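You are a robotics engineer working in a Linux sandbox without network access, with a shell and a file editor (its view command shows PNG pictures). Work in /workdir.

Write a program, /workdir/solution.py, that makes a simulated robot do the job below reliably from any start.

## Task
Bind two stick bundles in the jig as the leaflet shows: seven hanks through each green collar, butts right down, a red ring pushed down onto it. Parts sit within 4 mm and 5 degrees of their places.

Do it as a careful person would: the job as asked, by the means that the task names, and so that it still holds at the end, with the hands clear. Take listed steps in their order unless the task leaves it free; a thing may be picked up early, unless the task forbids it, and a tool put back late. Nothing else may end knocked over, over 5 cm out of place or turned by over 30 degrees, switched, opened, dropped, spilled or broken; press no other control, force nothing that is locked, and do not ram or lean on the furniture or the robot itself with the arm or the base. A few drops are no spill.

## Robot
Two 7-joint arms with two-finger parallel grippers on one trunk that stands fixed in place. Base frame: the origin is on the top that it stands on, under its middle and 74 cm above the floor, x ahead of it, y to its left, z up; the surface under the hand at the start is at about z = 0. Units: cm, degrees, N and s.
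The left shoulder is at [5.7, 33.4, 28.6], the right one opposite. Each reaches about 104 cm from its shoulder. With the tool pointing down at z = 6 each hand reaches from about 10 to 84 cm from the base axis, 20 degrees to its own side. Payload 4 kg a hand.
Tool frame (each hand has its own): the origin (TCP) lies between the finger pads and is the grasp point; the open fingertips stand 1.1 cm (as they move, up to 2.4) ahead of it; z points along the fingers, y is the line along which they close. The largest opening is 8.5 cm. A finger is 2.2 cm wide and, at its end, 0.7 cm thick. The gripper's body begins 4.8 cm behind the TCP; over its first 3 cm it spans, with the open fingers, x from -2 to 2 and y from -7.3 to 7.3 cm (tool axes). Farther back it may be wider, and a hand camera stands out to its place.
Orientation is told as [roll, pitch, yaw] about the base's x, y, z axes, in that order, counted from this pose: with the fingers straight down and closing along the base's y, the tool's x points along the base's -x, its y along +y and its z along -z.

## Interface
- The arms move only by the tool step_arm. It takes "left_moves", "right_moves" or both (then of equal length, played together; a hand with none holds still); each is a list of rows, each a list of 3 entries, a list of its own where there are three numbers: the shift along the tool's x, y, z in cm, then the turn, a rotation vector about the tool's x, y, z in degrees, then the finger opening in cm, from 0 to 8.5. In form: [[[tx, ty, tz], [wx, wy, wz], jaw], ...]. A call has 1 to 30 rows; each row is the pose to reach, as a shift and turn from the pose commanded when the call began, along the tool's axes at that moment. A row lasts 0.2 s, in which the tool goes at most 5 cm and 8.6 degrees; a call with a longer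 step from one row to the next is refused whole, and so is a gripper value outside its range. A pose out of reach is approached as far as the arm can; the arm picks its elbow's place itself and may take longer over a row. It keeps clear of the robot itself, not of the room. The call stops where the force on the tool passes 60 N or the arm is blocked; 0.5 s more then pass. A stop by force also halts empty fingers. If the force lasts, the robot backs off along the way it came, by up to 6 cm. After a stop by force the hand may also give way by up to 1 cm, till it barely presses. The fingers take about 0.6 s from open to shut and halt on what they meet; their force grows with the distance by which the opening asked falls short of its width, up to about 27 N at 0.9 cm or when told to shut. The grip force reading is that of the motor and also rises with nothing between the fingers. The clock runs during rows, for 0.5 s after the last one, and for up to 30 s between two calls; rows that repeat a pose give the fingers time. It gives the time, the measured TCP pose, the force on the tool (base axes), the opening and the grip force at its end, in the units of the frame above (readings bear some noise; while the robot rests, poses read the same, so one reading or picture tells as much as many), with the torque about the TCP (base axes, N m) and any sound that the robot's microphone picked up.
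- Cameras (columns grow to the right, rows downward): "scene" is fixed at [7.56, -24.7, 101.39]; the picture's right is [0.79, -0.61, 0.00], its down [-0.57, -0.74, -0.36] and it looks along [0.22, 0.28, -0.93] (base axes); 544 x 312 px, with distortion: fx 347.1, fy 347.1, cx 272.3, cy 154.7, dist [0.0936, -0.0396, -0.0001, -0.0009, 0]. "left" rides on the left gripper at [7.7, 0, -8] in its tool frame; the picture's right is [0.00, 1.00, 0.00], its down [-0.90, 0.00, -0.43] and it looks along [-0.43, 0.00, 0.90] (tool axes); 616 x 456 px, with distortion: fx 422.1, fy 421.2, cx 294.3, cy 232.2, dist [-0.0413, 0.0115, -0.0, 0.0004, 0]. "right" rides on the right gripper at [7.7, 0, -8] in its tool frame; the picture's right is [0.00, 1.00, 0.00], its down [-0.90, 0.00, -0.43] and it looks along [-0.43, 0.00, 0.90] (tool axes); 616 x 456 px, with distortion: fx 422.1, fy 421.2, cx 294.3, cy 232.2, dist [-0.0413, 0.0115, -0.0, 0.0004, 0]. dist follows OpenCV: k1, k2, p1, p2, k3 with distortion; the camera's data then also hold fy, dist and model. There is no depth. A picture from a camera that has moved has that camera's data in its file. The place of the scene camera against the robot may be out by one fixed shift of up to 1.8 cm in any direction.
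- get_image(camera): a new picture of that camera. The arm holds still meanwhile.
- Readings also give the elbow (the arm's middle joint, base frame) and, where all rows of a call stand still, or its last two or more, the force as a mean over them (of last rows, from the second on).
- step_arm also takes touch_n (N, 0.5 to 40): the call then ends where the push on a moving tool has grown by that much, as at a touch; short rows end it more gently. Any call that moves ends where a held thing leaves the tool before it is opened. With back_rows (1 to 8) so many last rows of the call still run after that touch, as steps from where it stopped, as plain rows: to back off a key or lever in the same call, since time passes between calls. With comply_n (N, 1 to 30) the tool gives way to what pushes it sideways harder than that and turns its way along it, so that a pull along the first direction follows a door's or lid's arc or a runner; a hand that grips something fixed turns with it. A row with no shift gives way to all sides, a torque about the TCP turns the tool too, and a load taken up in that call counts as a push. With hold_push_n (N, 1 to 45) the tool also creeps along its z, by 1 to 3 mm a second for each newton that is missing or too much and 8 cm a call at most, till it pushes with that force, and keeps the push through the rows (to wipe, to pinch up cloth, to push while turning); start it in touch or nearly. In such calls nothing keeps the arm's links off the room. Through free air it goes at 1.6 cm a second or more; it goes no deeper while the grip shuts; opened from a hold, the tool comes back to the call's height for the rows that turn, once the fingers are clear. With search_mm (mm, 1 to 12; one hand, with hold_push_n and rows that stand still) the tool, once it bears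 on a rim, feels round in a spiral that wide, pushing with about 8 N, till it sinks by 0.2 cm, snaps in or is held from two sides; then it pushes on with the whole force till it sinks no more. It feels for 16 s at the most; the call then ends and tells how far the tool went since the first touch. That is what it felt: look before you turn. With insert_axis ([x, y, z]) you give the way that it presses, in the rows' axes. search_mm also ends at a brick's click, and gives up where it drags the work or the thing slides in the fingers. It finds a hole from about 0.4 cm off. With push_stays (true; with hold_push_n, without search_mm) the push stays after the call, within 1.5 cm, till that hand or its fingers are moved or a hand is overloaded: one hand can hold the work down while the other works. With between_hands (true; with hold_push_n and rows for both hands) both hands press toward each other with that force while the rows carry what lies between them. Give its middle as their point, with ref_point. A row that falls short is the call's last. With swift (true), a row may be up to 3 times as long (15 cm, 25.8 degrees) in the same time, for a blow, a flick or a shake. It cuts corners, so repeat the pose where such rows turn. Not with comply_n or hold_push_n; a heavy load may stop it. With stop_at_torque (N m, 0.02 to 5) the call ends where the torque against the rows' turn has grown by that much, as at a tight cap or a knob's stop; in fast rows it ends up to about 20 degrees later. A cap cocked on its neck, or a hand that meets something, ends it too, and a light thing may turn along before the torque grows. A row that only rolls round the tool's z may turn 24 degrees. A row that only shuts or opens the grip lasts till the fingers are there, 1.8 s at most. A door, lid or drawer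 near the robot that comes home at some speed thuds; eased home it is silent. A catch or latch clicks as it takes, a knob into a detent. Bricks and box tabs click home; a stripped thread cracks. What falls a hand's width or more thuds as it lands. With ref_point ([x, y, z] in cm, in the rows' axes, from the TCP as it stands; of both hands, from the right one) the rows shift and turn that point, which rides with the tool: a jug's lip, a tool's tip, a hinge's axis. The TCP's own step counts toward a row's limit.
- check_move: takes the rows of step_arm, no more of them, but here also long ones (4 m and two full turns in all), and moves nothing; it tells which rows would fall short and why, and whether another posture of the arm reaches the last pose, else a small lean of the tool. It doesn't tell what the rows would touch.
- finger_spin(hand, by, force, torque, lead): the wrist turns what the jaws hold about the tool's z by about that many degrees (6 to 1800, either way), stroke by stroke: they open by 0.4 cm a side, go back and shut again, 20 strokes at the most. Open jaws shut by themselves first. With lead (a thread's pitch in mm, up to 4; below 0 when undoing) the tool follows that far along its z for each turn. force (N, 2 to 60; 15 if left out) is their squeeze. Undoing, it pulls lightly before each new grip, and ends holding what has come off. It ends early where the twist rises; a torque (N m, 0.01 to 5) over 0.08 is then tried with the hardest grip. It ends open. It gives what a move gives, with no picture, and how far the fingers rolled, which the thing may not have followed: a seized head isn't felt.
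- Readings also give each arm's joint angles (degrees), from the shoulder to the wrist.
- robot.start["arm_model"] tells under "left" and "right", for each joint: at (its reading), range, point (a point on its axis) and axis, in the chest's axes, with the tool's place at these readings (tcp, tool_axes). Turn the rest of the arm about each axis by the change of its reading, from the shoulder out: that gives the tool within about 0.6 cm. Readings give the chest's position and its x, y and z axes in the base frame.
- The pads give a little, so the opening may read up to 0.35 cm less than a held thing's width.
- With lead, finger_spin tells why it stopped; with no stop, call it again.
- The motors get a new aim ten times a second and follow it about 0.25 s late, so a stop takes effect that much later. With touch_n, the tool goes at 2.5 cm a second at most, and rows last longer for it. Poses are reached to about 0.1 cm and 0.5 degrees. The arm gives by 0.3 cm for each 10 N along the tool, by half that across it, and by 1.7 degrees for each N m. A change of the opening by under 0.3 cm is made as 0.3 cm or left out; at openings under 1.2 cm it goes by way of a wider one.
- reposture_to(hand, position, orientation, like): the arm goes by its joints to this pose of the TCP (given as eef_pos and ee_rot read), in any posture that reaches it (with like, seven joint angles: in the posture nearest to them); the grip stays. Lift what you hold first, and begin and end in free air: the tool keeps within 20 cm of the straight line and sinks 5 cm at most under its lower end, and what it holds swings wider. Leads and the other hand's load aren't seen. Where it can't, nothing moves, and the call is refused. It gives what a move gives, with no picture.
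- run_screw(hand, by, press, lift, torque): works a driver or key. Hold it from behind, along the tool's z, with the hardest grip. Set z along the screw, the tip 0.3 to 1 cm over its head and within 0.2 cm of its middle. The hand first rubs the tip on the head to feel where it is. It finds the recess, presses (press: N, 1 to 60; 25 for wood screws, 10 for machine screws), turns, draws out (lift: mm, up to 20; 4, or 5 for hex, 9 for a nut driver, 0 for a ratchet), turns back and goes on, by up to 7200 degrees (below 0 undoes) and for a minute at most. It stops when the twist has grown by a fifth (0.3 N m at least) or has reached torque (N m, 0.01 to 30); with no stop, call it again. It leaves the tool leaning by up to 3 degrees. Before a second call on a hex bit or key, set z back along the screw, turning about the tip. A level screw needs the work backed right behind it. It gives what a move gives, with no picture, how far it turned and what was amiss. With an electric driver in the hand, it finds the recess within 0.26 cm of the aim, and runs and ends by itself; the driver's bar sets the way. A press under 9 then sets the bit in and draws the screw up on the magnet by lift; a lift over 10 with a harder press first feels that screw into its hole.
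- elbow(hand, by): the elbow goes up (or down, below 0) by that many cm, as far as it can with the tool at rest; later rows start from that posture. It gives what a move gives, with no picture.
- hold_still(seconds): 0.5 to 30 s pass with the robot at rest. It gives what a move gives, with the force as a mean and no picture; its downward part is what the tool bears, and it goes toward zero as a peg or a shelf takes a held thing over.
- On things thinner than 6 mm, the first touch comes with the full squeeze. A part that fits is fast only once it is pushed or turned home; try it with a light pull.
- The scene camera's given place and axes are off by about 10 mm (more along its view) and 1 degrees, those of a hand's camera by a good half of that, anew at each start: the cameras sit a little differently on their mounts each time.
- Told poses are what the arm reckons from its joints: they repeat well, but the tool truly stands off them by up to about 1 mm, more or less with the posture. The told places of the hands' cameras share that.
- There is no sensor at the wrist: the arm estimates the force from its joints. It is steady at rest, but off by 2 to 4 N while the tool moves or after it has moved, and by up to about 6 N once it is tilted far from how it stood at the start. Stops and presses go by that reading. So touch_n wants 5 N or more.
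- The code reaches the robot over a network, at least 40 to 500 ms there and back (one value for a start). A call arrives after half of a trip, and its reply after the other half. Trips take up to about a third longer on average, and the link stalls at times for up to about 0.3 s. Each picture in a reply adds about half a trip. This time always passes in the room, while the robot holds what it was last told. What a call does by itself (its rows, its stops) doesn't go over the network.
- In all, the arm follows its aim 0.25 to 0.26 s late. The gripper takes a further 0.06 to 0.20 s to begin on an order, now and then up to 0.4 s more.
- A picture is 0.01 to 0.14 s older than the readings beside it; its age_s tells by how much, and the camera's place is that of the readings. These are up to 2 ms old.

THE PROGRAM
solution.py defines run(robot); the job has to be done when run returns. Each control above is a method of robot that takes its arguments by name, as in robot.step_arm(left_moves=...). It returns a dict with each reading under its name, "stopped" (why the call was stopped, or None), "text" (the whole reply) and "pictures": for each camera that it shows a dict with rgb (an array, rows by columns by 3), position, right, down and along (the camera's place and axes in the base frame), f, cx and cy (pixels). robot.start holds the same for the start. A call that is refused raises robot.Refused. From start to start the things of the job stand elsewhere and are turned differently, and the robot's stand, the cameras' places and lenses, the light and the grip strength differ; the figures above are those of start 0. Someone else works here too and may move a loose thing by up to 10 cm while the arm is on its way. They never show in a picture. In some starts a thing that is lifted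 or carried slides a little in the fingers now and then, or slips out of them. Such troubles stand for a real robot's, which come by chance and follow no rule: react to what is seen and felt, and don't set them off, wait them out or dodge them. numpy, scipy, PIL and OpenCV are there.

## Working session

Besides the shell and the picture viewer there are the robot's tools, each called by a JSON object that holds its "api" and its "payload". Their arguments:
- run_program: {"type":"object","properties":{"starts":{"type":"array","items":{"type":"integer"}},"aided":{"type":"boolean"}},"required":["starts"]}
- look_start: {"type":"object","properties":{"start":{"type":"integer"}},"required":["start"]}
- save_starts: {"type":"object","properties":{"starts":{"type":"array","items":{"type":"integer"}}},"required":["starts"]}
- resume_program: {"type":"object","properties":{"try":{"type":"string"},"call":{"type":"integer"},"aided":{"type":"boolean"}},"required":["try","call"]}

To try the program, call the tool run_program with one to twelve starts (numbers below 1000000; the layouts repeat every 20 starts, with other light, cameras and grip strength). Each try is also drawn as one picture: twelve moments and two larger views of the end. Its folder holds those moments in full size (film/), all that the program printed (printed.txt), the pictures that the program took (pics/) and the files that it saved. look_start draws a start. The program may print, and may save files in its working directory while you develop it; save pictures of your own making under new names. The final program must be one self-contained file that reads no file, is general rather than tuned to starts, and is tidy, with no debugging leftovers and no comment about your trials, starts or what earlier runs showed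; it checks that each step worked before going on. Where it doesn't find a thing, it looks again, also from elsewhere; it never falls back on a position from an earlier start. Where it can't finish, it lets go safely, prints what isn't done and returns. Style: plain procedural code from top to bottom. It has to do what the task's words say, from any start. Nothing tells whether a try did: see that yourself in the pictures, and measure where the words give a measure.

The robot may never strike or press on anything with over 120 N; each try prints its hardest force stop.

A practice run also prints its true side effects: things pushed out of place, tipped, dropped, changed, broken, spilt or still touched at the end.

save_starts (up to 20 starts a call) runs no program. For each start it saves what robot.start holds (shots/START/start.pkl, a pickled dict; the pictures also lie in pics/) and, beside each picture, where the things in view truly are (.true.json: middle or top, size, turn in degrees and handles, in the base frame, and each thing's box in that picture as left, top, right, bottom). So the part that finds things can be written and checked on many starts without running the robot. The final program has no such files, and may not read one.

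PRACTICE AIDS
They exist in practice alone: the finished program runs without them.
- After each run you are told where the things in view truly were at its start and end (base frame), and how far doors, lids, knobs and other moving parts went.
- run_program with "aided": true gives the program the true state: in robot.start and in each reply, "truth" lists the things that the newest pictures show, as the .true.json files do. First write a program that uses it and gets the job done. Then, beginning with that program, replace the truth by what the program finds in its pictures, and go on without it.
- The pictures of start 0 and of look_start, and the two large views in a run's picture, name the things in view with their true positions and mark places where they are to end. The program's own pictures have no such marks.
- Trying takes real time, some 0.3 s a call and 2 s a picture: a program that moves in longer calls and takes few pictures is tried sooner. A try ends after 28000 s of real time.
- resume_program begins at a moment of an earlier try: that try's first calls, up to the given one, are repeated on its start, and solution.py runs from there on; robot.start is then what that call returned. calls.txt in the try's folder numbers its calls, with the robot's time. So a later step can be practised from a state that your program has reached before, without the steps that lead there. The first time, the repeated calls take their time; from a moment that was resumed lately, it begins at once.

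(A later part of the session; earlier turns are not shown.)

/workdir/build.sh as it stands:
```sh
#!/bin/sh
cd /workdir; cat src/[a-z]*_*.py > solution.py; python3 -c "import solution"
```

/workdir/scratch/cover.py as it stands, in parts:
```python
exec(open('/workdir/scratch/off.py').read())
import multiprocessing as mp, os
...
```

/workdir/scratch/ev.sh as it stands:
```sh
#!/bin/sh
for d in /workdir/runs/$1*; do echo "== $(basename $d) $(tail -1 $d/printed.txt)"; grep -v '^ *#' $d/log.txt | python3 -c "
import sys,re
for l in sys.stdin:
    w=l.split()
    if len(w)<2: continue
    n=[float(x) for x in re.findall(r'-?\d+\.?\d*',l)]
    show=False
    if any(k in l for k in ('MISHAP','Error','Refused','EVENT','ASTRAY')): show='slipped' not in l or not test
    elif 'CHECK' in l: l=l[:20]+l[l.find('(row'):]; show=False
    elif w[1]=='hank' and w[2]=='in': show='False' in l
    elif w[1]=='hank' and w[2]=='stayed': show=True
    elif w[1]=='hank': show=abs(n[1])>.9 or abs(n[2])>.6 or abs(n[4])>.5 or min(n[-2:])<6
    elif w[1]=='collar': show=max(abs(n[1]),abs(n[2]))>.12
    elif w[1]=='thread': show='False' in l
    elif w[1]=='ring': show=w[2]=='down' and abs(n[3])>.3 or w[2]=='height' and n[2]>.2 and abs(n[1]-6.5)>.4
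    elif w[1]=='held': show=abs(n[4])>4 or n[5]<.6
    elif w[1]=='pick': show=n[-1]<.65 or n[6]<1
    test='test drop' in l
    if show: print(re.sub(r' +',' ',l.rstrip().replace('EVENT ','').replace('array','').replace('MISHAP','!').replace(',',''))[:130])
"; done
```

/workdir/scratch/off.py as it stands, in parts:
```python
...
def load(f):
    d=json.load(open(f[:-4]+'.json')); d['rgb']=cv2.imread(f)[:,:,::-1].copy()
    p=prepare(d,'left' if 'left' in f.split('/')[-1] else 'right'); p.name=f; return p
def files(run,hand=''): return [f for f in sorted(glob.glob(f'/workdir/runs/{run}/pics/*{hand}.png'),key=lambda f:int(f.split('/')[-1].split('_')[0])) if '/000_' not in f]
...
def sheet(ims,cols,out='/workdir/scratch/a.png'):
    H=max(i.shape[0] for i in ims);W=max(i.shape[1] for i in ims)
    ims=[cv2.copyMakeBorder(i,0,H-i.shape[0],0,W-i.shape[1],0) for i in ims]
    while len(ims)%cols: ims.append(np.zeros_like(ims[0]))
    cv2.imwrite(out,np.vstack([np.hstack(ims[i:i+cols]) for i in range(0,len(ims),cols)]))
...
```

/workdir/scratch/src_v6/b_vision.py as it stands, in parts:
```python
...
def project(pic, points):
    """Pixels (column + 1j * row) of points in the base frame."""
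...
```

View /workdir/scratch/a.png

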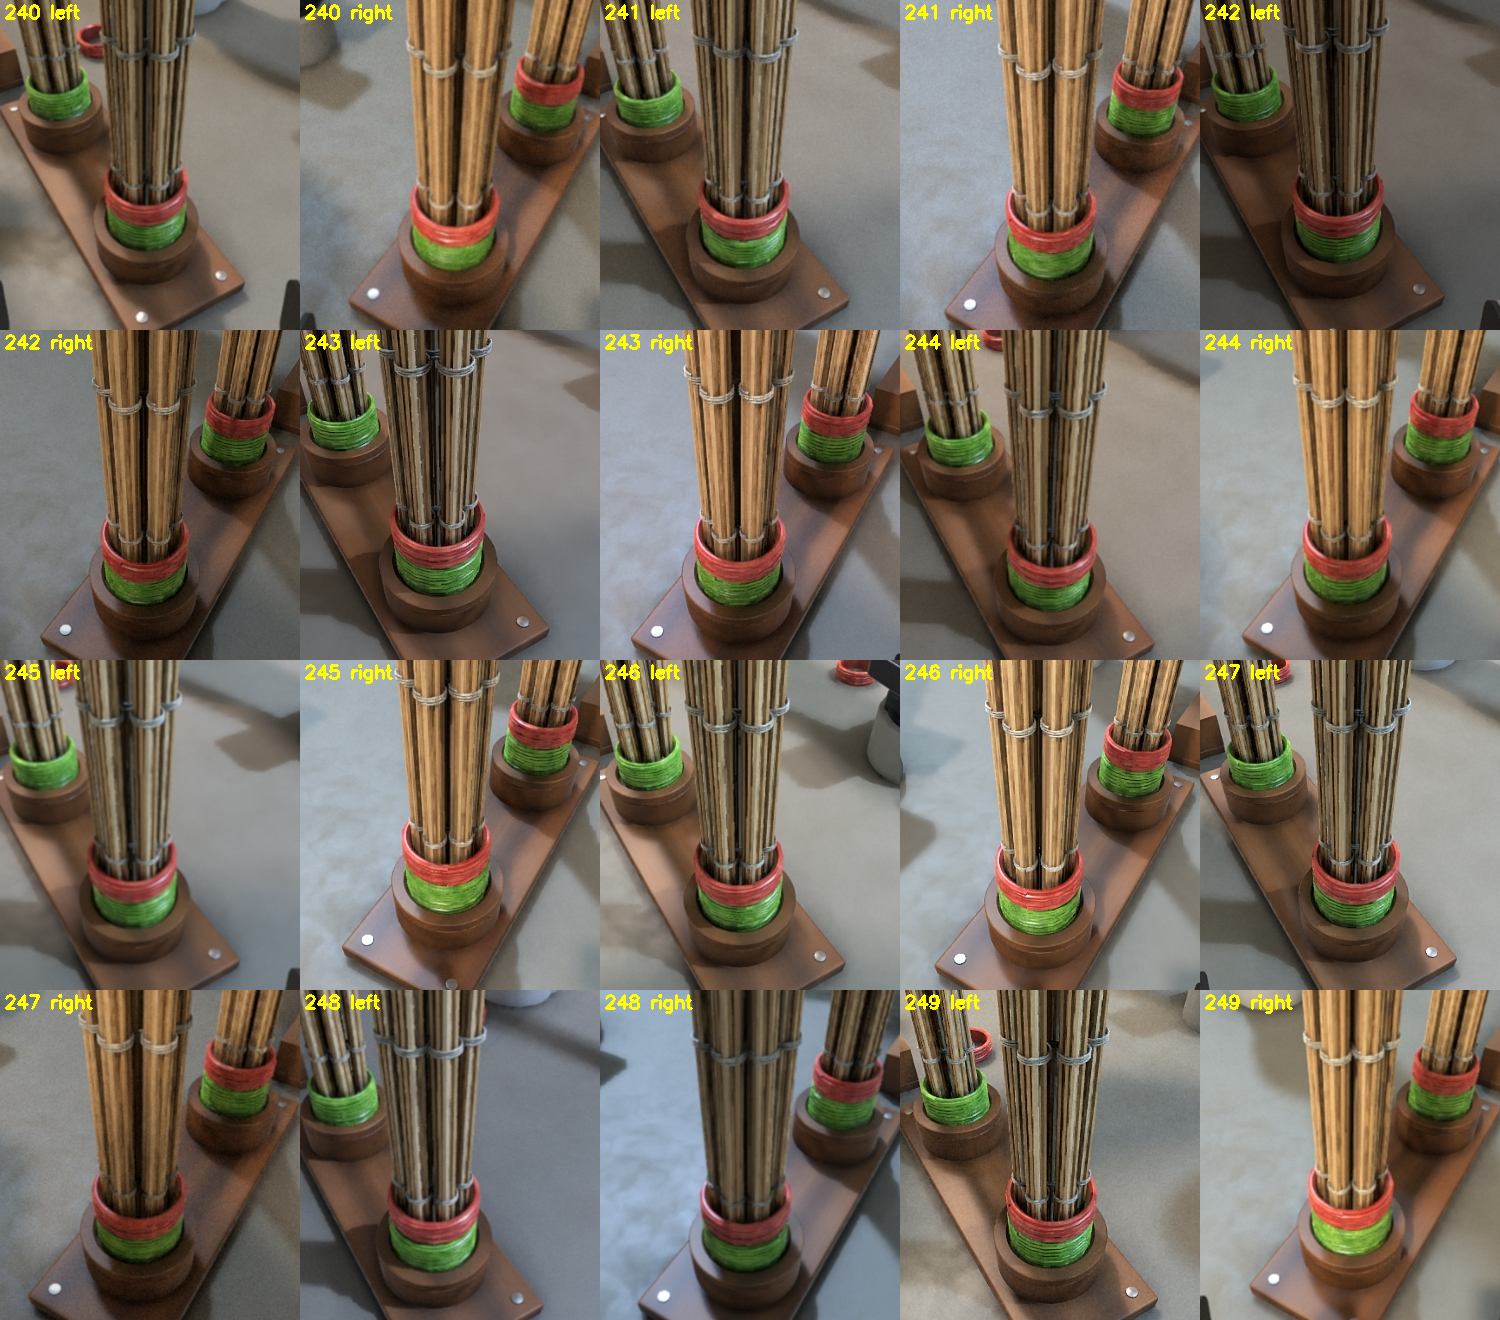

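```bash
cd /workdir; cat > scratch/t.py <<'E'
import warnings; warnings.simplefilter('ignore')
exec(open('/workdir/scratch/off.py').read())
ims=[]
for run,spots in (('054_start241',[(34.5,8),(34.5,-6)]),('054_start245',[(29.5,8),(29.5,-6)]),('054_start248',[(34.5,-2),(34.5,-16)])):
    P=[load(f) for f in files(run)[-27:]]
    for s in spots:
        tip=np.array([*s,26.2]); c=[]
        for p in P:
            u=project(p,tip); d=p.origin-tip
            if 30<u.real<586 and 30<u.imag<426 and d[2]>10: c.append((np.hypot(*d[:2])/d[2],p.name,p,u,np.linalg.norm(d)))
        for a,name,p,u,dist in sorted(c,key=lambda t:t[:2])[:2]:
            r=int(4.2*420/dist); im=cv2.getRectSubPix(p.shot['rgb'][:,:,::-1].copy(),(2*r,2*r),(u.real,u.imag))
            im=cv2.resize(im,(330,330),interpolation=cv2.INTER_CUBIC); cv2.putText(im,f"{run[-3:]} y={s[1]} {name.split('/')[-1][:-4]}",(4,18),0,.55,(0,255,255),2); ims.append(im)
sheet(ims,4)
E
python3 scratch/t.py
```

```text
(no output)
```

View /workdir/scratch/a.png

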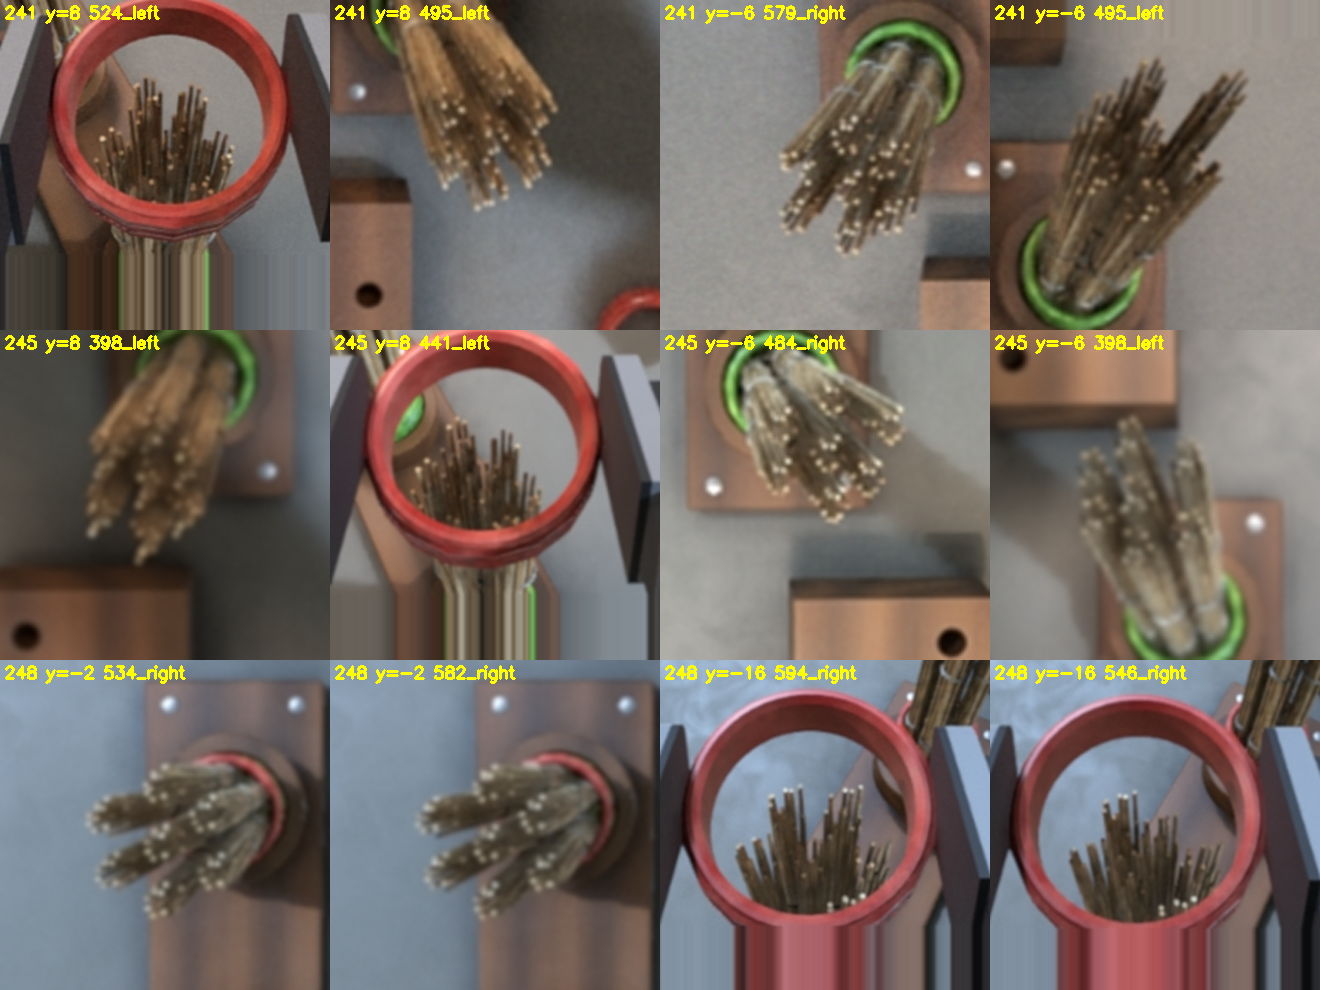

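```bash
cd /workdir; cat > scratch/t.py <<'E'
import warnings; warnings.simplefilter('ignore')
exec(open('/workdir/scratch/off.py').read())
for r in (240,241,242,243,245,246,248,249):
    out=[]
    for f in files(f'054_start{r}'):
        d=json.load(open(f[:-4]+'.json')); z=d['position'][2]
        out.append(f.split('/')[-1].split('_')[0]+f.split('_')[-1][0]+('H' if z>47 else 'm' if z>35 else '.'))
    print(r,' '.join(out[16:]))
E
python3 scratch/t.py; cat scratch/v.py
```

```text
240 068rH 072rH 075rH 079rH 082rH 088r. 090r. 096r. 105r. 111lH 115lH 118lH 121lH 125lH 130l. 132l. 138l. 146l. 154lm 170rm 184rm 198rm 211rm 225rm 238rm 251rm 267lm 280lm 293lm 306lm 319lm 332lm 355lm 358lH 361lH 365lH 368lH 371lH 376l. 378l. 383l. 395l. 397l. 401lm 409l. 441rm 444rH 447rH 450rH 453rH 456rH 461r. 463r. 474r. 485r. 487r. 492rm 501r.
241 070rH 074rH 077rH 081rH 084rH 089r. 092r. 098r. 104r. 112r. 119lH 122lH 125lH 129lH 132lH 137l. 139l. 145l. 153l. 161lm 177rm 191rm 204rm 218rm 231rm 252rH 255rH 258rH 262rH 265rH 291rm 308rm 329lm 346lm 363lm 386lH 389lH 392lH 395lH 398lH 402lH 405lH 408lH 411lH 422lm 440lm 457lm 480lm 483lH 486lH 489lH 492lH 495lH 500l. 502l. 507l. 518l. 520l. 524lm 533l. 564rm 567rH 570rH 573rH 576rH 579rH 584r. 586r. 591r. 602r. 604r. 608rm 618r.
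242 068rH 071rH 075rH 078rH 082rH 087r. 089r. 095r. 101r. 110r. 116lH 119lH 123lH 126lH 129lH 134l. 136l. 142l. 150l. 158lm 174rm 188rm 201rm 215rm 228rm 242rm 255rm 270lm 283lm 296lm 309lm 322lm 326lm 339lm 363lm 366lH 369lH 372lH 375lH 378lH 383l. 385l. 390l. 402l. 404l. 408lm 417l. 448rm 451rH 454rH 457rH 460rH 464rH 468r. 470r. 476r. 487r. 489r. 493rm 503r.
243 068rH 071rH 075rH 078rH 082rH 087r. 090r. 096r. 104r. 111lH 114lH 117lH 122lH 125lH 130l. 132l. 138l. 146l. 154lm 171rm 185rm 198rm 212rm 226rm 239rm 252rm 275lH 278lH 281lH 285lH 288lH 314lm 323lH 326lH 330lH 333lH 336lH 361lm 378lm 395lm 412lm 429lm 446lm 469lm 472lH 475lH 478lH 481lH 484lH 489l. 491l. 496l. 507l. 509l. 514lm 522l. 553rm 556rH 559rH 563rH 566rH 569rH 573r. 575r. 580r. 592r. 594r. 598rm 606r.
245 070rH 074rH 077rH 081rH 084rH 089r. 092r. 101rH 105rH 108rH 111rH 115rH 120r. 122r. 128r. 137r. 143lH 146lH 149lH 153lH 156lH 161l. 163l. 169l. 177l. 188l. 196lm 212rm 225rm 239rm 252rm 265rm 279rm 292rm 307lm 320lm 333lm 346lm 359lm 371lm 395lm 398lH 401lH 404lH 407lH 410lH 415l. 417l. 423l. 435l. 437l. 441lm 449l. 481rm 484rH 487rH 490rH 493rH 496rH 501r. 503r. 513r. 524r. 527r. 531rm 540r.
246 068rH 071rH 075rH 078rH 082rH 087r. 090r. 096r. 104r. 111lH 114lH 117lH 121lH 124lH 129l. 131l. 137l. 145l. 153lm 176rH 179rH 182rH 185rH 189rH 192rH 195rH 198rH 202rH 214rm 231rm 249rm 267rm 284rm 301rm 318rm 338lm 361lH 364lH 367lH 370lH 373lH 387lm 397lH 400lH 403lH 406lH 409lH 423lm 433lH 436lH 439lH 442lH 445lH 472lH 475lH 478lH 481lH 484lH 510lH 513lH 516lH 519lH 523lH 549lH 552lH 555lH 558lH 561lH 586lm 610lH 613lH 616lH 619lH 622lH 646lm 663lm 686lm 689lH 692lH 695lH 698lH 701lH 705l. 707l. 712l. 724l. 726l. 730lm 738l. 769rm 772rH 775rH 778rH 781rH 784rH 789r. 791r. 797r. 808r. 810r. 814rm 824r.
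248 068rH 072rH 075rH 079rH 082rH 087r. 090r. 096r. 104r. 111lH 114lH 117lH 122lH 125lH 130l. 132l. 138l. 146l. 154lm 170rm 184rm 198rm 211rm 225rm 238rm 251rm 267lm 280lm 293lm 306lm 319lm 332lm 355lm 359lH 362lH 365lH 368lH 371lH 376l. 378l. 383l. 395l. 397l. 401lm 411l. 442rm 445rH 448rH 451rH 454rH 458rH 462r. 464r. 470r. 481r. 483r. 487rm 495rm 503rm 519rm 522rH 525rH 528rH 531rH 534rH 540r. 542r. 546rm 551rm 567rm 570rH 573rH 576rH 579rH 582rH 587r. 589r. 594rm 603r.
249 070rH 074rH 077rH 081rH 084rH 089r. 092r. 098r. 104r. 112r. 118lH 122lH 125lH 129lH 132lH 137l. 139l. 145l. 153l. 161lm 177rm 191rm 204rm 217rm 231rm 244rm 257rm 272lm 286lm 299lm 312lm 324lm 337lm 361lm 364lH 367lH 370lH 373lH 376lH 381l. 383l. 388l. 400l. 402l. 406lm 414l. 446rm 449rH 452rH 455rH 458rH 461rH 466r. 468r. 473r. 484r. 486r. 491rm 500r.
import sys; sys.path.insert(0,'/workdir/scratch')
from off import *
run=sys.argv[1]; fs=files(run,sys.argv[2]); a,b=int(sys.argv[3]),int(sys.argv[4])
fs=[f for f in fs if a<=int(f.split('/')[-1].split('_')[0])<=b]
print([f.split('/')[-1][:3] for f in fs])
ims=[]
for f in fs[:int(sys.argv[5]) if len(sys.argv)>5 else 12]:
    im=cv2.resize(cv2.imread(f),None,fx=.7,fy=.7,interpolation=cv2.INTER_AREA); cv2.putText(im,f.split('/')[-1],(5,20),0,.6,(0,255,255),2); ims.append(im)
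sheet(ims,4)
```

```bash
cd /workdir; cat > scratch/t.py <<'E'
import warnings; warnings.simplefilter('ignore')
exec(open('/workdir/scratch/off.py').read())
ims=[]
for n in (442,483,487,495,503,519,540,546,551,567,587,594):
    f=f'/workdir/runs/054_start248/pics/{n}_right.png'
    im=cv2.resize(cv2.imread(f),None,fx=.62,fy=.62,interpolation=cv2.INTER_AREA); cv2.putText(im,str(n),(5,20),0,.6,(0,255,255),2); ims.append(im)
    d=json.load(open(f[:-4]+'.json')); print(n,d['position'],d['along'])
sheet(ims,4)
E
python3 scratch/t.py; sed -n 440,562p runs/054_start248/calls.txt | awk '{printf "%s:%s:%s ", $1,$2,substr($4,1,4)}'
```

```text
442 [41.86, -29.0, 35.64] [-0.2958, 0.517, -0.8032]
483 [39.49, -33.34, 20.56] [-0.0014, 0.5945, -0.8041]
487 [36.55, -19.9, 40.69] [-0.2959, 0.5137, -0.8054]
495 [37.44, -21.06, 40.77] [-0.3472, 0.5995, -0.7211]
503 [38.32, -22.65, 40.59] [-0.3919, 0.6677, -0.6329]
519 [41.82, -28.97, 35.64] [-0.2989, 0.5122, -0.8052]
540 [39.05, -36.68, 23.4] [-0.0006, 0.5949, -0.8038]
546 [36.51, -19.92, 40.79] [-0.2964, 0.5154, -0.8041]
551 [37.14, -20.44, 41.1] [-0.3277, 0.5618, -0.7596]
567 [41.88, -29.02, 35.71] [-0.2972, 0.5132, -0.8051]
587 [39.21, -36.71, 23.3] [0.0014, 0.5926, -0.8054]
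594 [36.5, -19.82, 40.68] [-0.2968, 0.5139, -0.8048]
440:895.0:step 441:898.0:step 442:903.0:step 443:905.9:step 444:906.2:get_ 445:907.7:step 446:910.7:step 447:917.6:step 448:921.1:step 449:926.8:step 450:930.0:step 451:931.0:step 452:931.2:get_ 453:932.8:step 454:933.9:repo 455:936.9:step 456:938.8:step 457:942.9:step 458:944.0:step 459:945.1:step 460:947.5:step 461:950.3:repo 462:951.5:step 463:952.4:step 464:953.4:repo 465:956.8:step 466:958.3:step 467:958.5:get_ 468:958.9:chec 469:962.3:step 470:962.6:get_ 471:963.0:chec 472:965.5:step 473:965.8:get_ 474:966.2:chec 475:969.5:step 476:969.7:get_ 477:970.1:chec 478:972.5:step 479:972.8:get_ 480:973.1:chec 481:975.8:step 482:976.1:get_ 483:997.9:chec 484:998.1:chec 485:999.3:step 486:1003.7:step 487:1003.9:get_ 488:1005.3:step 489:1005.6:get_ 490:1008.1:step 491:1009.9:step 492:1013.1:step 493:1013.4:get_ 494:1014.9:step 495:1017.5:step 496:1023.7:step 497:1026.7:step 498:1027.0:get_ 499:1028.6:step 500:1029.7:repo 501:1033.6:step 502:1035.7:step 503:1039.4:step 504:1040.6:step 505:1041.7:step 506:1044.6:step 507:1047.9:repo 508:1049.0:step 509:1050.0:step 510:1050.9:repo 511:1054.3:step 512:1056.4:step 513:1056.7:get_ 514:1057.1:chec 515:1061.2:step 516:1061.5:get_ 517:1061.9:chec 518:1064.5:step 519:1064.8:get_ 520:1065.2:chec 521:1067.8:step 522:1068.1:get_ 523:1068.5:chec 524:1070.8:step 525:1071.1:get_ 526:1071.5:chec 527:1074.2:step 528:1074.4:get_ 529:1092.7:chec 530:1092.9:chec 531:1094.0:step 532:1098.6:step 533:1098.8:get_ 534:1100.3:step 535:1100.5:get_ 536:1103.0:step 537:1104.6:step 538:1107.8:step 539:1108.0:get_ 540:1109.6:step 541:1112.7:step 542:1119.5:step 543:1123.3:step 544:1130.5:step 545:1133.7:step 546:1135.1:step 547:1136.5:step 548:1136.7:get_ 549:1138.9:step 550:1142.0:repo 551:1143.2:step 552:1146.7:step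 553:1149.6:step 554:1151.0:step 555:1152.5:step 556:1156.1:step 557:1159.0:step 558:1160.3:step 559:1161.7:step 560:1163.0:step 561:1166.4:repo 
```

View /workdir/scratch/a.png

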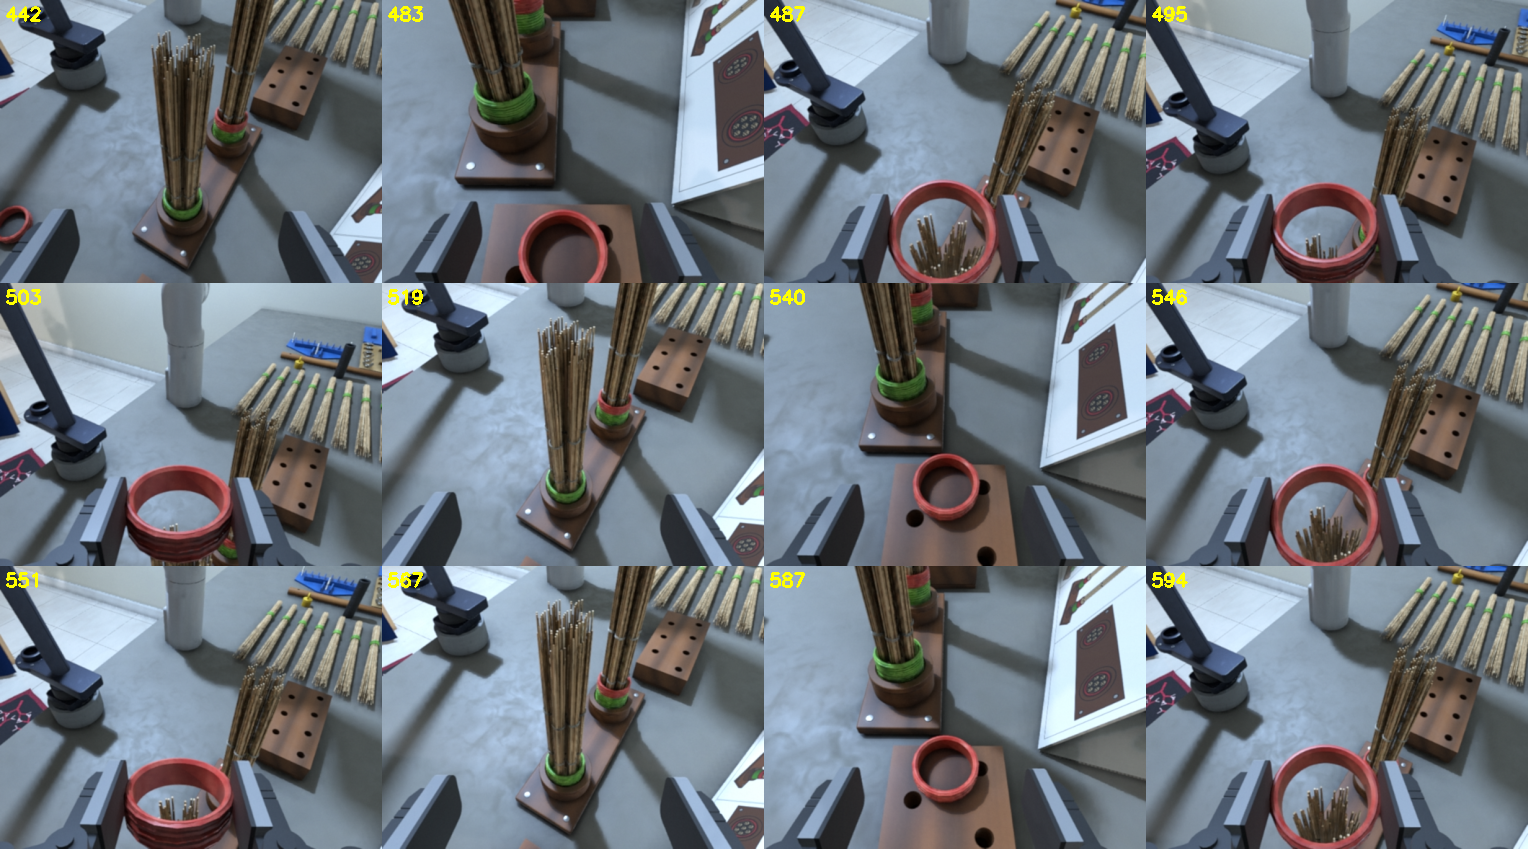

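```bash
cd /workdir; ./build.sh
```

```text
(no output)
```

{"api": "run_program", "payload": {"starts": [248,246], "aided": true}}

```text
start 248: the program ran to its end; ended at 1047 s after 505 calls; force stops 0; side effects: none; picture: runs/055_start248/film.png
truly, at the start (base frame, cm): palm stick hank middle [42.6, 24.5, 13.3], turned -90.0 degrees; palm stick hank middle [42.6, 19.5, 13.3], turned -90.0 degrees; palm stick hank middle [42.6, 14.5, 13.3], turned -90.0 degrees; palm stick hank middle [42.6, 9.5, 13.3], turned -90.0 degrees; palm stick hank middle [37.6, 22.0, 13.3], turned -90.0 degrees; palm stick hank middle [37.6, 17.0, 13.3], turned -90.0 degrees; palm stick hank middle [37.6, 12.0, 13.3], turned -90.0 degrees; green raffia collar middle [18.3, -5.9, 1.4], turned -144.0 degrees; red raffia ring middle [28.1, 18.2, 0.8], turned -38.0 degrees; palm stick hank middle [42.6, -27.5, 13.3], turned -90.0 degrees; palm stick hank middle [42.6, -32.5, 13.3], turned -90.0 degrees; palm stick hank middle [42.6, -37.5, 13.3], turned -90.0 degrees; palm stick hank middle [42.6, -42.5, 13.3], turned -90.0 degrees; palm stick hank middle [37.6, -30.0, 13.3], turned -90.0 degrees; palm stick hank middle [37.6, -35.0, 13.3], turned -90.0 degrees; palm stick hank middle [37.6, -40.0, 13.3], turned -90.0 degrees
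truly, at the end (base frame, cm): palm stick hank middle [33.3, -1.2, 13.7], turned -90.0 degrees; palm stick hank middle [34.6, -0.6, 13.7], turned -89.0 degrees; palm stick hank middle [35.7, -1.3, 13.7], turned -88.0 degrees; palm stick hank middle [34.5, -2.0, 13.7], turned -90.0 degrees; palm stick hank middle [33.4, -2.7, 13.7], turned -89.0 degrees; palm stick hank middle [34.5, -3.5, 13.7], turned -90.0 degrees; palm stick hank middle [35.7, -2.7, 13.7], turned -89.0 degrees; green raffia collar middle [34.5, -2.0, 4.8], turned -151.0 degrees; red raffia ring middle [34.5, -2.0, 7.0], turned -119.0 degrees; palm stick hank middle [34.5, -15.9, 13.7], turned -90.0 degrees; palm stick hank middle [35.8, -16.7, 13.7], turned -90.0 degrees; palm stick hank middle [34.5, -17.3, 13.7], turned -89.0 degrees; palm stick hank middle [33.3, -16.6, 13.7], turned -90.0 degrees; palm stick hank middle [35.6, -15.3, 13.7], turned -90.0 degrees; palm stick hank middle [34.5, -14.6, 13.7], turned -90.0 degrees; palm stick hank middle [33.3, -15.2, 13.7], turned -90.0 degrees
Both bundles are bound.

start 246: the program ran to its end; ended at 1281 s after 625 calls; force stops 0; side effects: none; picture: runs/055_start246/film.png
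truly, at the start (base frame, cm): palm stick hank middle [32.6, 34.5, 13.3], turned -90.0 degrees; palm stick hank middle [32.6, 29.5, 13.3], turned -90.0 degrees; palm stick hank middle [32.6, 24.5, 13.3], turned -90.0 degrees; palm stick hank middle [32.6, 19.5, 13.3], turned -90.0 degrees; palm stick hank middle [27.6, 32.0, 13.3], turned -90.0 degrees; palm stick hank middle [27.6, 27.0, 13.3], turned -90.0 degrees; palm stick hank middle [27.6, 22.0, 13.3], turned -90.0 degrees; green raffia collar middle [17.4, 18.7, 1.4], turned 165.0 degrees; red raffia ring middle [6.2, 17.5, 0.8], turned -172.0 degrees; palm stick hank middle [32.6, -17.5, 13.3], turned -90.0 degrees; palm stick hank middle [32.6, -22.5, 13.3], turned -90.0 degrees; palm stick hank middle [32.6, -27.5, 13.3], turned -90.0 degrees; palm stick hank middle [32.6, -32.5, 13.3], turned -90.0 degrees; palm stick hank middle [27.6, -20.0, 13.3], turned -90.0 degrees; palm stick hank middle [27.6, -25.0, 13.3], turned -90.0 degrees; palm stick hank middle [27.6, -30.0, 13.3], turned -90.0 degrees
truly, at the end (base frame, cm): palm stick hank middle [23.4, 8.7, 13.7], turned -90.0 degrees; palm stick hank middle [24.5, 9.3, 13.7], turned -90.0 degrees; palm stick hank middle [25.8, 7.3, 13.7], turned -90.0 degrees; palm stick hank middle [25.8, 8.6, 13.7], turned -90.0 degrees; palm stick hank middle [23.3, 7.3, 13.7], turned -90.0 degrees; palm stick hank middle [24.5, 6.5, 13.7], turned -89.0 degrees; palm stick hank middle [24.5, 8.0, 13.7], turned -90.0 degrees; green raffia collar middle [24.5, 8.0, 4.8], turned 165.0 degrees; red raffia ring middle [24.5, 8.0, 7.0], turned -90.0 degrees; palm stick hank middle [24.5, -6.0, 13.7], turned -90.0 degrees; palm stick hank middle [25.6, -6.7,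 13.7], turned -90.0 degrees; palm stick hank middle [24.5, -7.4, 13.7], turned -90.0 degrees; palm stick hank middle [23.2, -6.7, 13.7], turned -90.0 degrees; palm stick hank middle [25.8, -5.3, 13.7], turned -90.0 degrees; palm stick hank middle [24.5, -4.6, 13.7], turned -90.0 degrees; palm stick hank middle [23.2, -5.3, 13.7], turned -90.0 degrees
Both bundles are bound.
```

```bash
cd /workdir; sh scratch/ev.sh 055; grep -h "thread\|held ring\|straighten\|ring down" runs/055_start248/log.txt | cut -c1-150
```

```text
== 055_start246 Both bundles are bound.
 203.0 ! add_hank left the part slipped out of the fingers
 270.4 found (([57.79 19.73 -0.19]) ([-0.98 -0.05 0.2 ]))
 608.4 found (([57.85 19.71 0.45]) ([-0.98 -0.05 0.18]))
 707.2 found (([57.91 19.72 0.95]) ([-0.99 -0.05 0.15]))
1036.1 held ring [-0.78 0.13 1.57] 8.76 1.0
1224.0 held ring [-0.85 0.06 1.53] 4.76 0.99
== 055_start248 Both bundles are bound.
 687.4 pick ring [39.42 10.48 4.8 ] [0. 0. 1.] [0. 0. 0.] 0.64
 695.9 held ring [-0.65 0.15 1.44] 6.06 0.83
 884.4 held ring [-0.62 -0.08 1.54] 6.15 0.86
 893.5 thread 0.4 120 False [ 0.18 -0.3 -0.89] [-3.8 -0.7 1.7]
 895.0 ASTRAY right 1.24
 896.0 held ring [-0.66 -0.13 1.7 ] -151.18 0.88
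 896.0 ! fit_ring right the ring has turned too far in the fingers
       # state 294 straighten ('left',)
 596.5 straighten 3.24 [1.4, 2.2, -3.5] 0.0
 605.7 straighten 3.0 [-3.1, 4.6, -1.5] 0.3
 664.9 held ring [0.18 0.16 2.07] -0.32 0.99
 695.9 held ring [-0.65  0.15  1.44] 6.06 0.83
 715.9 thread 0.4 120 True [  0.    -0.02 -19.01] [-0.1, 1.1, -0.7]
 719.2 ring down [ 0.   -0.06  0.3 ] True
       # state 363 straighten ('left',)
 737.7 straighten 3.24 [-0.5, 1.0, -1.7] 0.1
 747.3 straighten 3.04 [0.3, 0.4, -1.9] 0.1
       # state 374 straighten ('right',)
 766.9 straighten 3.2 [-2.5, 0.8, 0.1] 0.0
 776.2 straighten 3.04 [-0.2, -0.6, -1.3] 0.1
 850.7 held ring [0.9  0.11 1.78] 1.77 0.96
 884.4 held ring [-0.62 -0.08  1.54] 6.15 0.86
 893.5 thread 0.4 120 False [ 0.18 -0.3  -0.89] [-3.8, -0.7, 1.7]
 896.0 held ring [-0.66 -0.13  1.7 ] -151.18 0.88
 988.1 held ring [-0.88 -0.09  1.78] 0.08 0.9
1008.0 thread 0.7 150 True [  0.01  -0.01 -19.02] [-3.8, -1.9, 2.5]
1012.0 ring down [-0.04 -0.01  0.02] True
       # state 492 straighten ('right',)
1030.4 straighten 3.24 [-1.3, -1.7, -1.4] 0.1
1040.4 straighten 3.0 [-1.2, -0.3, 0.6] 0.0
```

```bash
cd /workdir; grep -v "^ *#[0-9]" runs/055_start246/log.txt | awk '$1+0>195 && $1+0<800' | grep -v "refine\| hank \[\|band " | cut -c1-190 | head -50; python3 scratch/v.py 055_start246 left 170 205 4
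```

```text
 203.0 MISHAP add_hank left the part slipped out of the fingers
 222.5 runs [45.2 19.1  2.1] [ 0.97  0.05 -0.25] 0.62 [45.  19.1  2.5] [ 0.97  0.05 -0.23] 0.61 [45.1 19.1  2.4] [ 0.97  0.05 -0.23] 0.62 [45.  19.1  2.3] [ 0.97  0.05 -0.24] 0.62
 222.5 ends 0.6 1.98 1.18
 235.5 runs [45.3 19.1  2.4] [-0.98 -0.05  0.2 ] 0.61 [33.9 46.3 14.2] [ 0.18 -0.58  0.8 ] 0.17 [45.5 19.2  2.5] [ 0.98  0.05 -0.19] 0.61
 235.5 ends -0.25 2.37 1.33
 235.5 level (array([24.38,  8.11,  4.91]), array([0., 0., 1.]), np.float64(0.7388888888888889)) tilted (array([24.38,  8.1 ,  4.88]), array([0.49, 0.63, 0.61]), np.float64(0.840775401069518
 235.5 level (array([24.38,  8.11,  4.9 ]), array([0., 0., 1.]), np.float64(0.7388888888888889)) tilted (array([24.38,  8.1 ,  4.89]), array([0.75, 0.37, 0.54]), np.float64(0.826867816091954
 235.5 level (array([24.38,  8.11,  4.91]), array([0., 0., 1.]), np.float64(0.7388888888888889)) tilted (array([24.39,  8.1 ,  4.91]), array([0.51, 0.62, 0.59]), np.float64(0.854345340194396
 235.5 level (array([24.31, -5.98,  4.83]), array([0., 0., 1.]), np.float64(0.6788422649140546)) tilted (array([24.34, -5.92,  4.88]), array([0.32, 0.77, 0.55]), np.float64(0.793506493506493
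 235.5 level (array([23.53, -6.59,  2.13]), array([0., 0., 1.]), np.float64(0.8430232558139534)) tilted (array([24.33, -5.94,  4.85]), array([ 0.84, -0.03,  0.53]), np.float64(0.776315789473
 235.5 level (array([63.55, -2.97, -8.91]), array([0., 0., 1.]), np.float64(0.16249999999999998)) tilted (array([61.48, -1.56, -3.02]), array([0.88, 0.14, 0.45]), np.float64(0.27083333333333
 235.5 level (array([50.7 , -1.37, 20.19]), array([0., 0., 1.]), np.float64(0.13636363636363635)) tilted (array([50.19, -1.18, 22.65]), array([0.48, 0.87, 0.08]), np.float64(0.375))
 235.5 level (array([45.79,  7.96, 10.46]), array([0., 0., 1.]), np.float64(0.0393939393939394)) tilted (array([45.5 ,  7.56, 11.02]), array([ 0.96, -0.04,  0.28]), np.float64(0.385416666666
 270.4 EVENT found (array([57.79, 19.73, -0.19]), array([-0.98, -0.05,  0.2 ]))
 299.4 hank in left None [ 0.    0.1  24.51] [ 0.   -0.03  4.24] True [-2.0, 1.2, 2.1]
 336.2 hank in right None [-0.   -0.08 24.47] [0.01 0.06 4.38] True [0.4, -1.0, 0.3]
 371.0 hank in right 30 [-0.01 -0.04 24.49] [-0.01 -0.05  4.34] True [0.1, -0.5, 0.2]
 405.4 hank in right 330 [ 0.04 -0.08 24.36] [-0.03  0.04  4.48] True [-0.8, -0.5, 0.8]
 438.4 hank in right 90 [ 0.05 -0.04 24.44] [ 0.03 -0.04  4.37] True [-0.7, -1.2, -0.4]
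 472.0 hank in right 270 [ 0.05 -0.1  24.48] [-0.06 -0.04  4.34] True [0.1, -1.5, -0.5]
 505.0 hank in right 150 [ 0.08 -0.26 24.59] [ 0.06 -0.01  4.23] True [-0.6, -0.5, 0.9]
 537.8 hank in right 210 [-0.07 -0.3  24.46] [-0.1   0.04  4.35] True [-0.2, -1.2, 0.3]
 559.9 runs [45.3 19.1  2.5] [-0.98 -0.05  0.21] 0.50 [45.2 19.1  2.7] [-0.98 -0.05  0.19] 0.51
 559.9 ends -0.35 2.48 1.47
 573.8 runs [45.2 19.1  2.7] [-0.98 -0.05  0.18] 0.57 [45.2 19.1  2.7] [-0.98 -0.05  0.18] 0.57 [45.2 19.1  2.7] [-0.98 -0.05  0.18] 0.57
 573.8 ends -0.35 2.38 1.35
 573.8 level (array([24.37,  8.09,  4.99]), array([0., 0., 1.]), np.float64(0.6079545454545454)) tilted (array([24.42,  8.09,  4.97]), array([0.61, 0.52, 0.59]), np.float64(0.886054421768707
 573.8 level (array([24.36,  8.09,  4.98]), array([0., 0., 1.]), np.float64(0.6103896103896104)) tilted (array([24.12,  8.26,  3.86]), array([-0.25, -0.8 ,  0.55]), np.float64(0.886792452830
 573.8 level (array([24.42, -5.82,  5.43]), array([0., 0., 1.]), np.float64(0.41686046511627906)) tilted (array([24.32, -5.98,  4.3 ]), array([-0.4 , -0.22,  0.89]), np.float64(0.54401881720
 573.8 level (array([23.79, -5.9 ,  1.16]), array([0., 0., 1.]), np.float64(0.23505434782608695)) tilted (array([24.33, -5.97,  4.15]), array([-0.43, -0.21,  0.88]), np.float64(0.54166666666
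 573.8 level (array([53.02, -3.43,  7.94]), array([0., 0., 1.]), np.float64(0.09497929606625258)) tilted (array([52.01, -3.29,  8.73]), array([-0.99, -0.12,  0.01]), np.float64(0.23958333333
 573.8 level (array([61.48, -1.18, -5.19]), array([0., 0., 1.]), np.float64(0.25)) tilted (array([63.06, -0.45, -8.42]), array([0.88, 0.02, 0.47]), np.float64(0.42708333333333337))
 573.8 level (array([45.7 ,  8.09, 10.34]), array([0., 0., 1.]), np.float64(0.03333333333333333)) tilted (array([45.77,  8.36,  9.98]), array([ 0.99, -0.03,  0.13]), np.float64(0.35416666666
 608.4 EVENT found (array([57.85, 19.71,  0.45]), array([-0.98, -0.05,  0.18]))
 639.6 hank in left 30 [-0.1   0.08 24.58] [-0.03 -0.05  4.22] True [-1.0, 1.5, 1.1]
 658.3 runs [45.4 19.1  2.6] [ 0.99  0.05 -0.17] 0.50 [44.9 19.1  2.3] [ 0.97  0.05 -0.25] 0.50 [39.7 18.3  8.2] [ 0.62 -0.06  0.79] 0.16
 658.3 ends 0.15 2.5 1.46
 672.1 runs [45.5 19.1  2.6] [-0.99 -0.05  0.17] 0.58 [45.6 19.1  2.6] [-0.98 -0.05  0.17] 0.58 [45.3 19.1  2.9] [-0.99 -0.05  0.15] 0.58
 672.1 ends -0.25 2.24 1.28
 672.1 level (array([23.4 ,  8.09,  2.87]), array([0., 0., 1.]), np.float64(0.5969476744186046)) tilted (array([24.5 ,  8.05,  4.97]), array([0.65, 0.47, 0.59]), np.float64(0.854356060606060
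 672.1 level (array([24.42,  8.03,  5.07]), array([0., 0., 1.]), np.float64(0.5471590909090909)) tilted (array([24.49,  8.03,  4.86]), array([0.14, 0.49, 0.86]), np.float64(0.592803030303030
 672.1 level (array([24.43,  8.03,  5.16]), array([0., 0., 1.]), np.float64(0.5528409090909091)) tilted (array([24.47,  8.06,  4.9 ]), array([0.7 , 0.48, 0.53]), np.float64(0.822916666666666
 672.1 level (array([24.38, -6.45,  1.8 ]), array([0., 0., 1.]), np.float64(0.24836956521739129)) tilted (array([24.5 , -5.93,  4.27]), array([-0.45, -0.22,  0.86]), np.float64(0.57468553459
 672.1 level (array([52.17, -3.51,  7.75]), array([0., 0., 1.]), np.float64(0.10312831389183458)) tilted (array([51.87, -3.42,  8.44]), array([-1.  , -0.06,  0.03]), np.float64(0.27083333333
 672.1 level (array([61.5 , -1.27, -5.18]), array([0., 0., 1.]), np.float64(0.23780487804878048)) tilted (array([62.52, -1.05, -6.96]), array([ 0.87, -0.12,  0.47]), np.float64(0.39583333333
 672.1 level (array([42.98,  9.45,  9.23]), array([0., 0., 1.]), np.float64(0.11557971014492754)) tilted (array([45.79,  8.34,  9.95]), array([ 0.99, -0.02,  0.12]), np.float64(0.34375))
 707.2 EVENT found (array([57.91, 19.72,  0.95]), array([-0.99, -0.05,  0.15]))
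 707.2 way right 5 4 44.0 [36.03 18.66  5.78  2.76 -6.28  0.  ] 10.69
 775.8 hank in left 330 [ 0.1   0.06 24.93] [ 0.04 -0.07  3.9 ] True [-1.8, -0.3, -1.1]
['172', '176', '179', '182', '185', '200']
```

View /workdir/scratch/a.png

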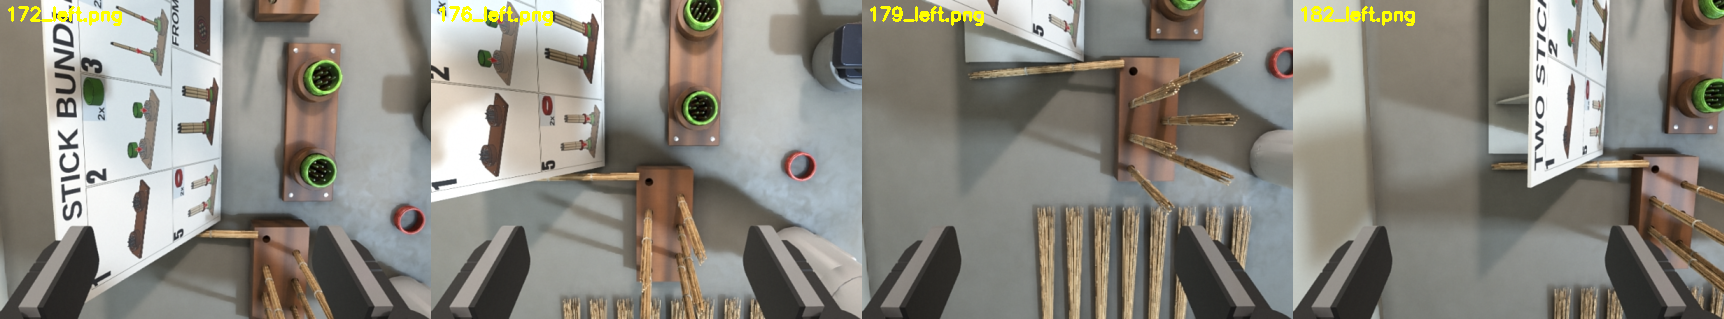

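```bash
cd /workdir; cat > scratch/t.py <<'E'
import warnings; warnings.simplefilter('ignore')
exec(open('/workdir/scratch/off.py').read())
ims=[]
for n in (153,176,182,338,361,367,387,397,403,423,433,439,472,478,510,516,549,555,586,610):
    f=f'/workdir/runs/054_start246/pics/{n}_left.png'
    im=cv2.resize(cv2.imread(f),None,fx=.62,fy=.62,interpolation=cv2.INTER_AREA); cv2.putText(im,str(n),(5,20),0,.6,(0,255,255),2); ims.append(im)
sheet(ims,4)
E
python3 scratch/t.py
```

```text
[ WARN:0@0.233] global loadsave.cpp:275 findDecoder imread_('/workdir/runs/054_start246/pics/176_left.png'): can't open/read file: check file path/integrity
Traceback (most recent call last):
  File "/workdir/scratch/t.py", line 6, in <module>
    im=cv2.resize(cv2.imread(f),None,fx=.62,fy=.62,interpolation=cv2.INTER_AREA); cv2.putText(im,str(n),(5,20),0,.6,(0,255,255),2); ims.append(im)
cv2.error: OpenCV(4.12.0) /io/opencv/modules/imgproc/src/resize.cpp:4208: error: (-215:Assertion failed) !ssize.empty() in function 'resize'
```

View /workdir/scratch/a.png

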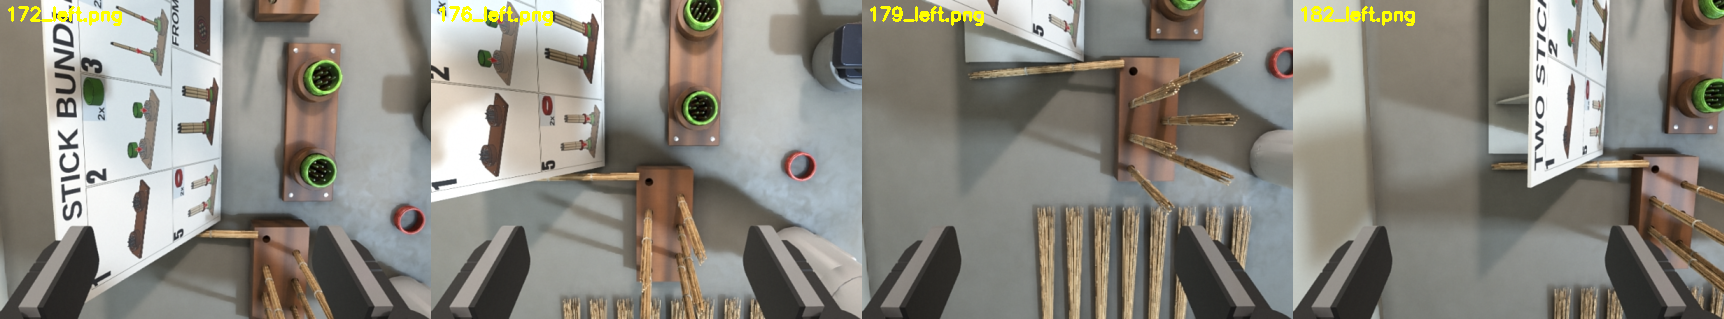

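```bash
cd /workdir; sed -i "s#f=f'/workdir/runs/054_start246/pics/{n}_left.png'#f=glob.glob(f'/workdir/runs/054_start246/pics/{n}_*.png')[0]#" scratch/t.py; python3 scratch/t.py
```

```text
(no output)
```

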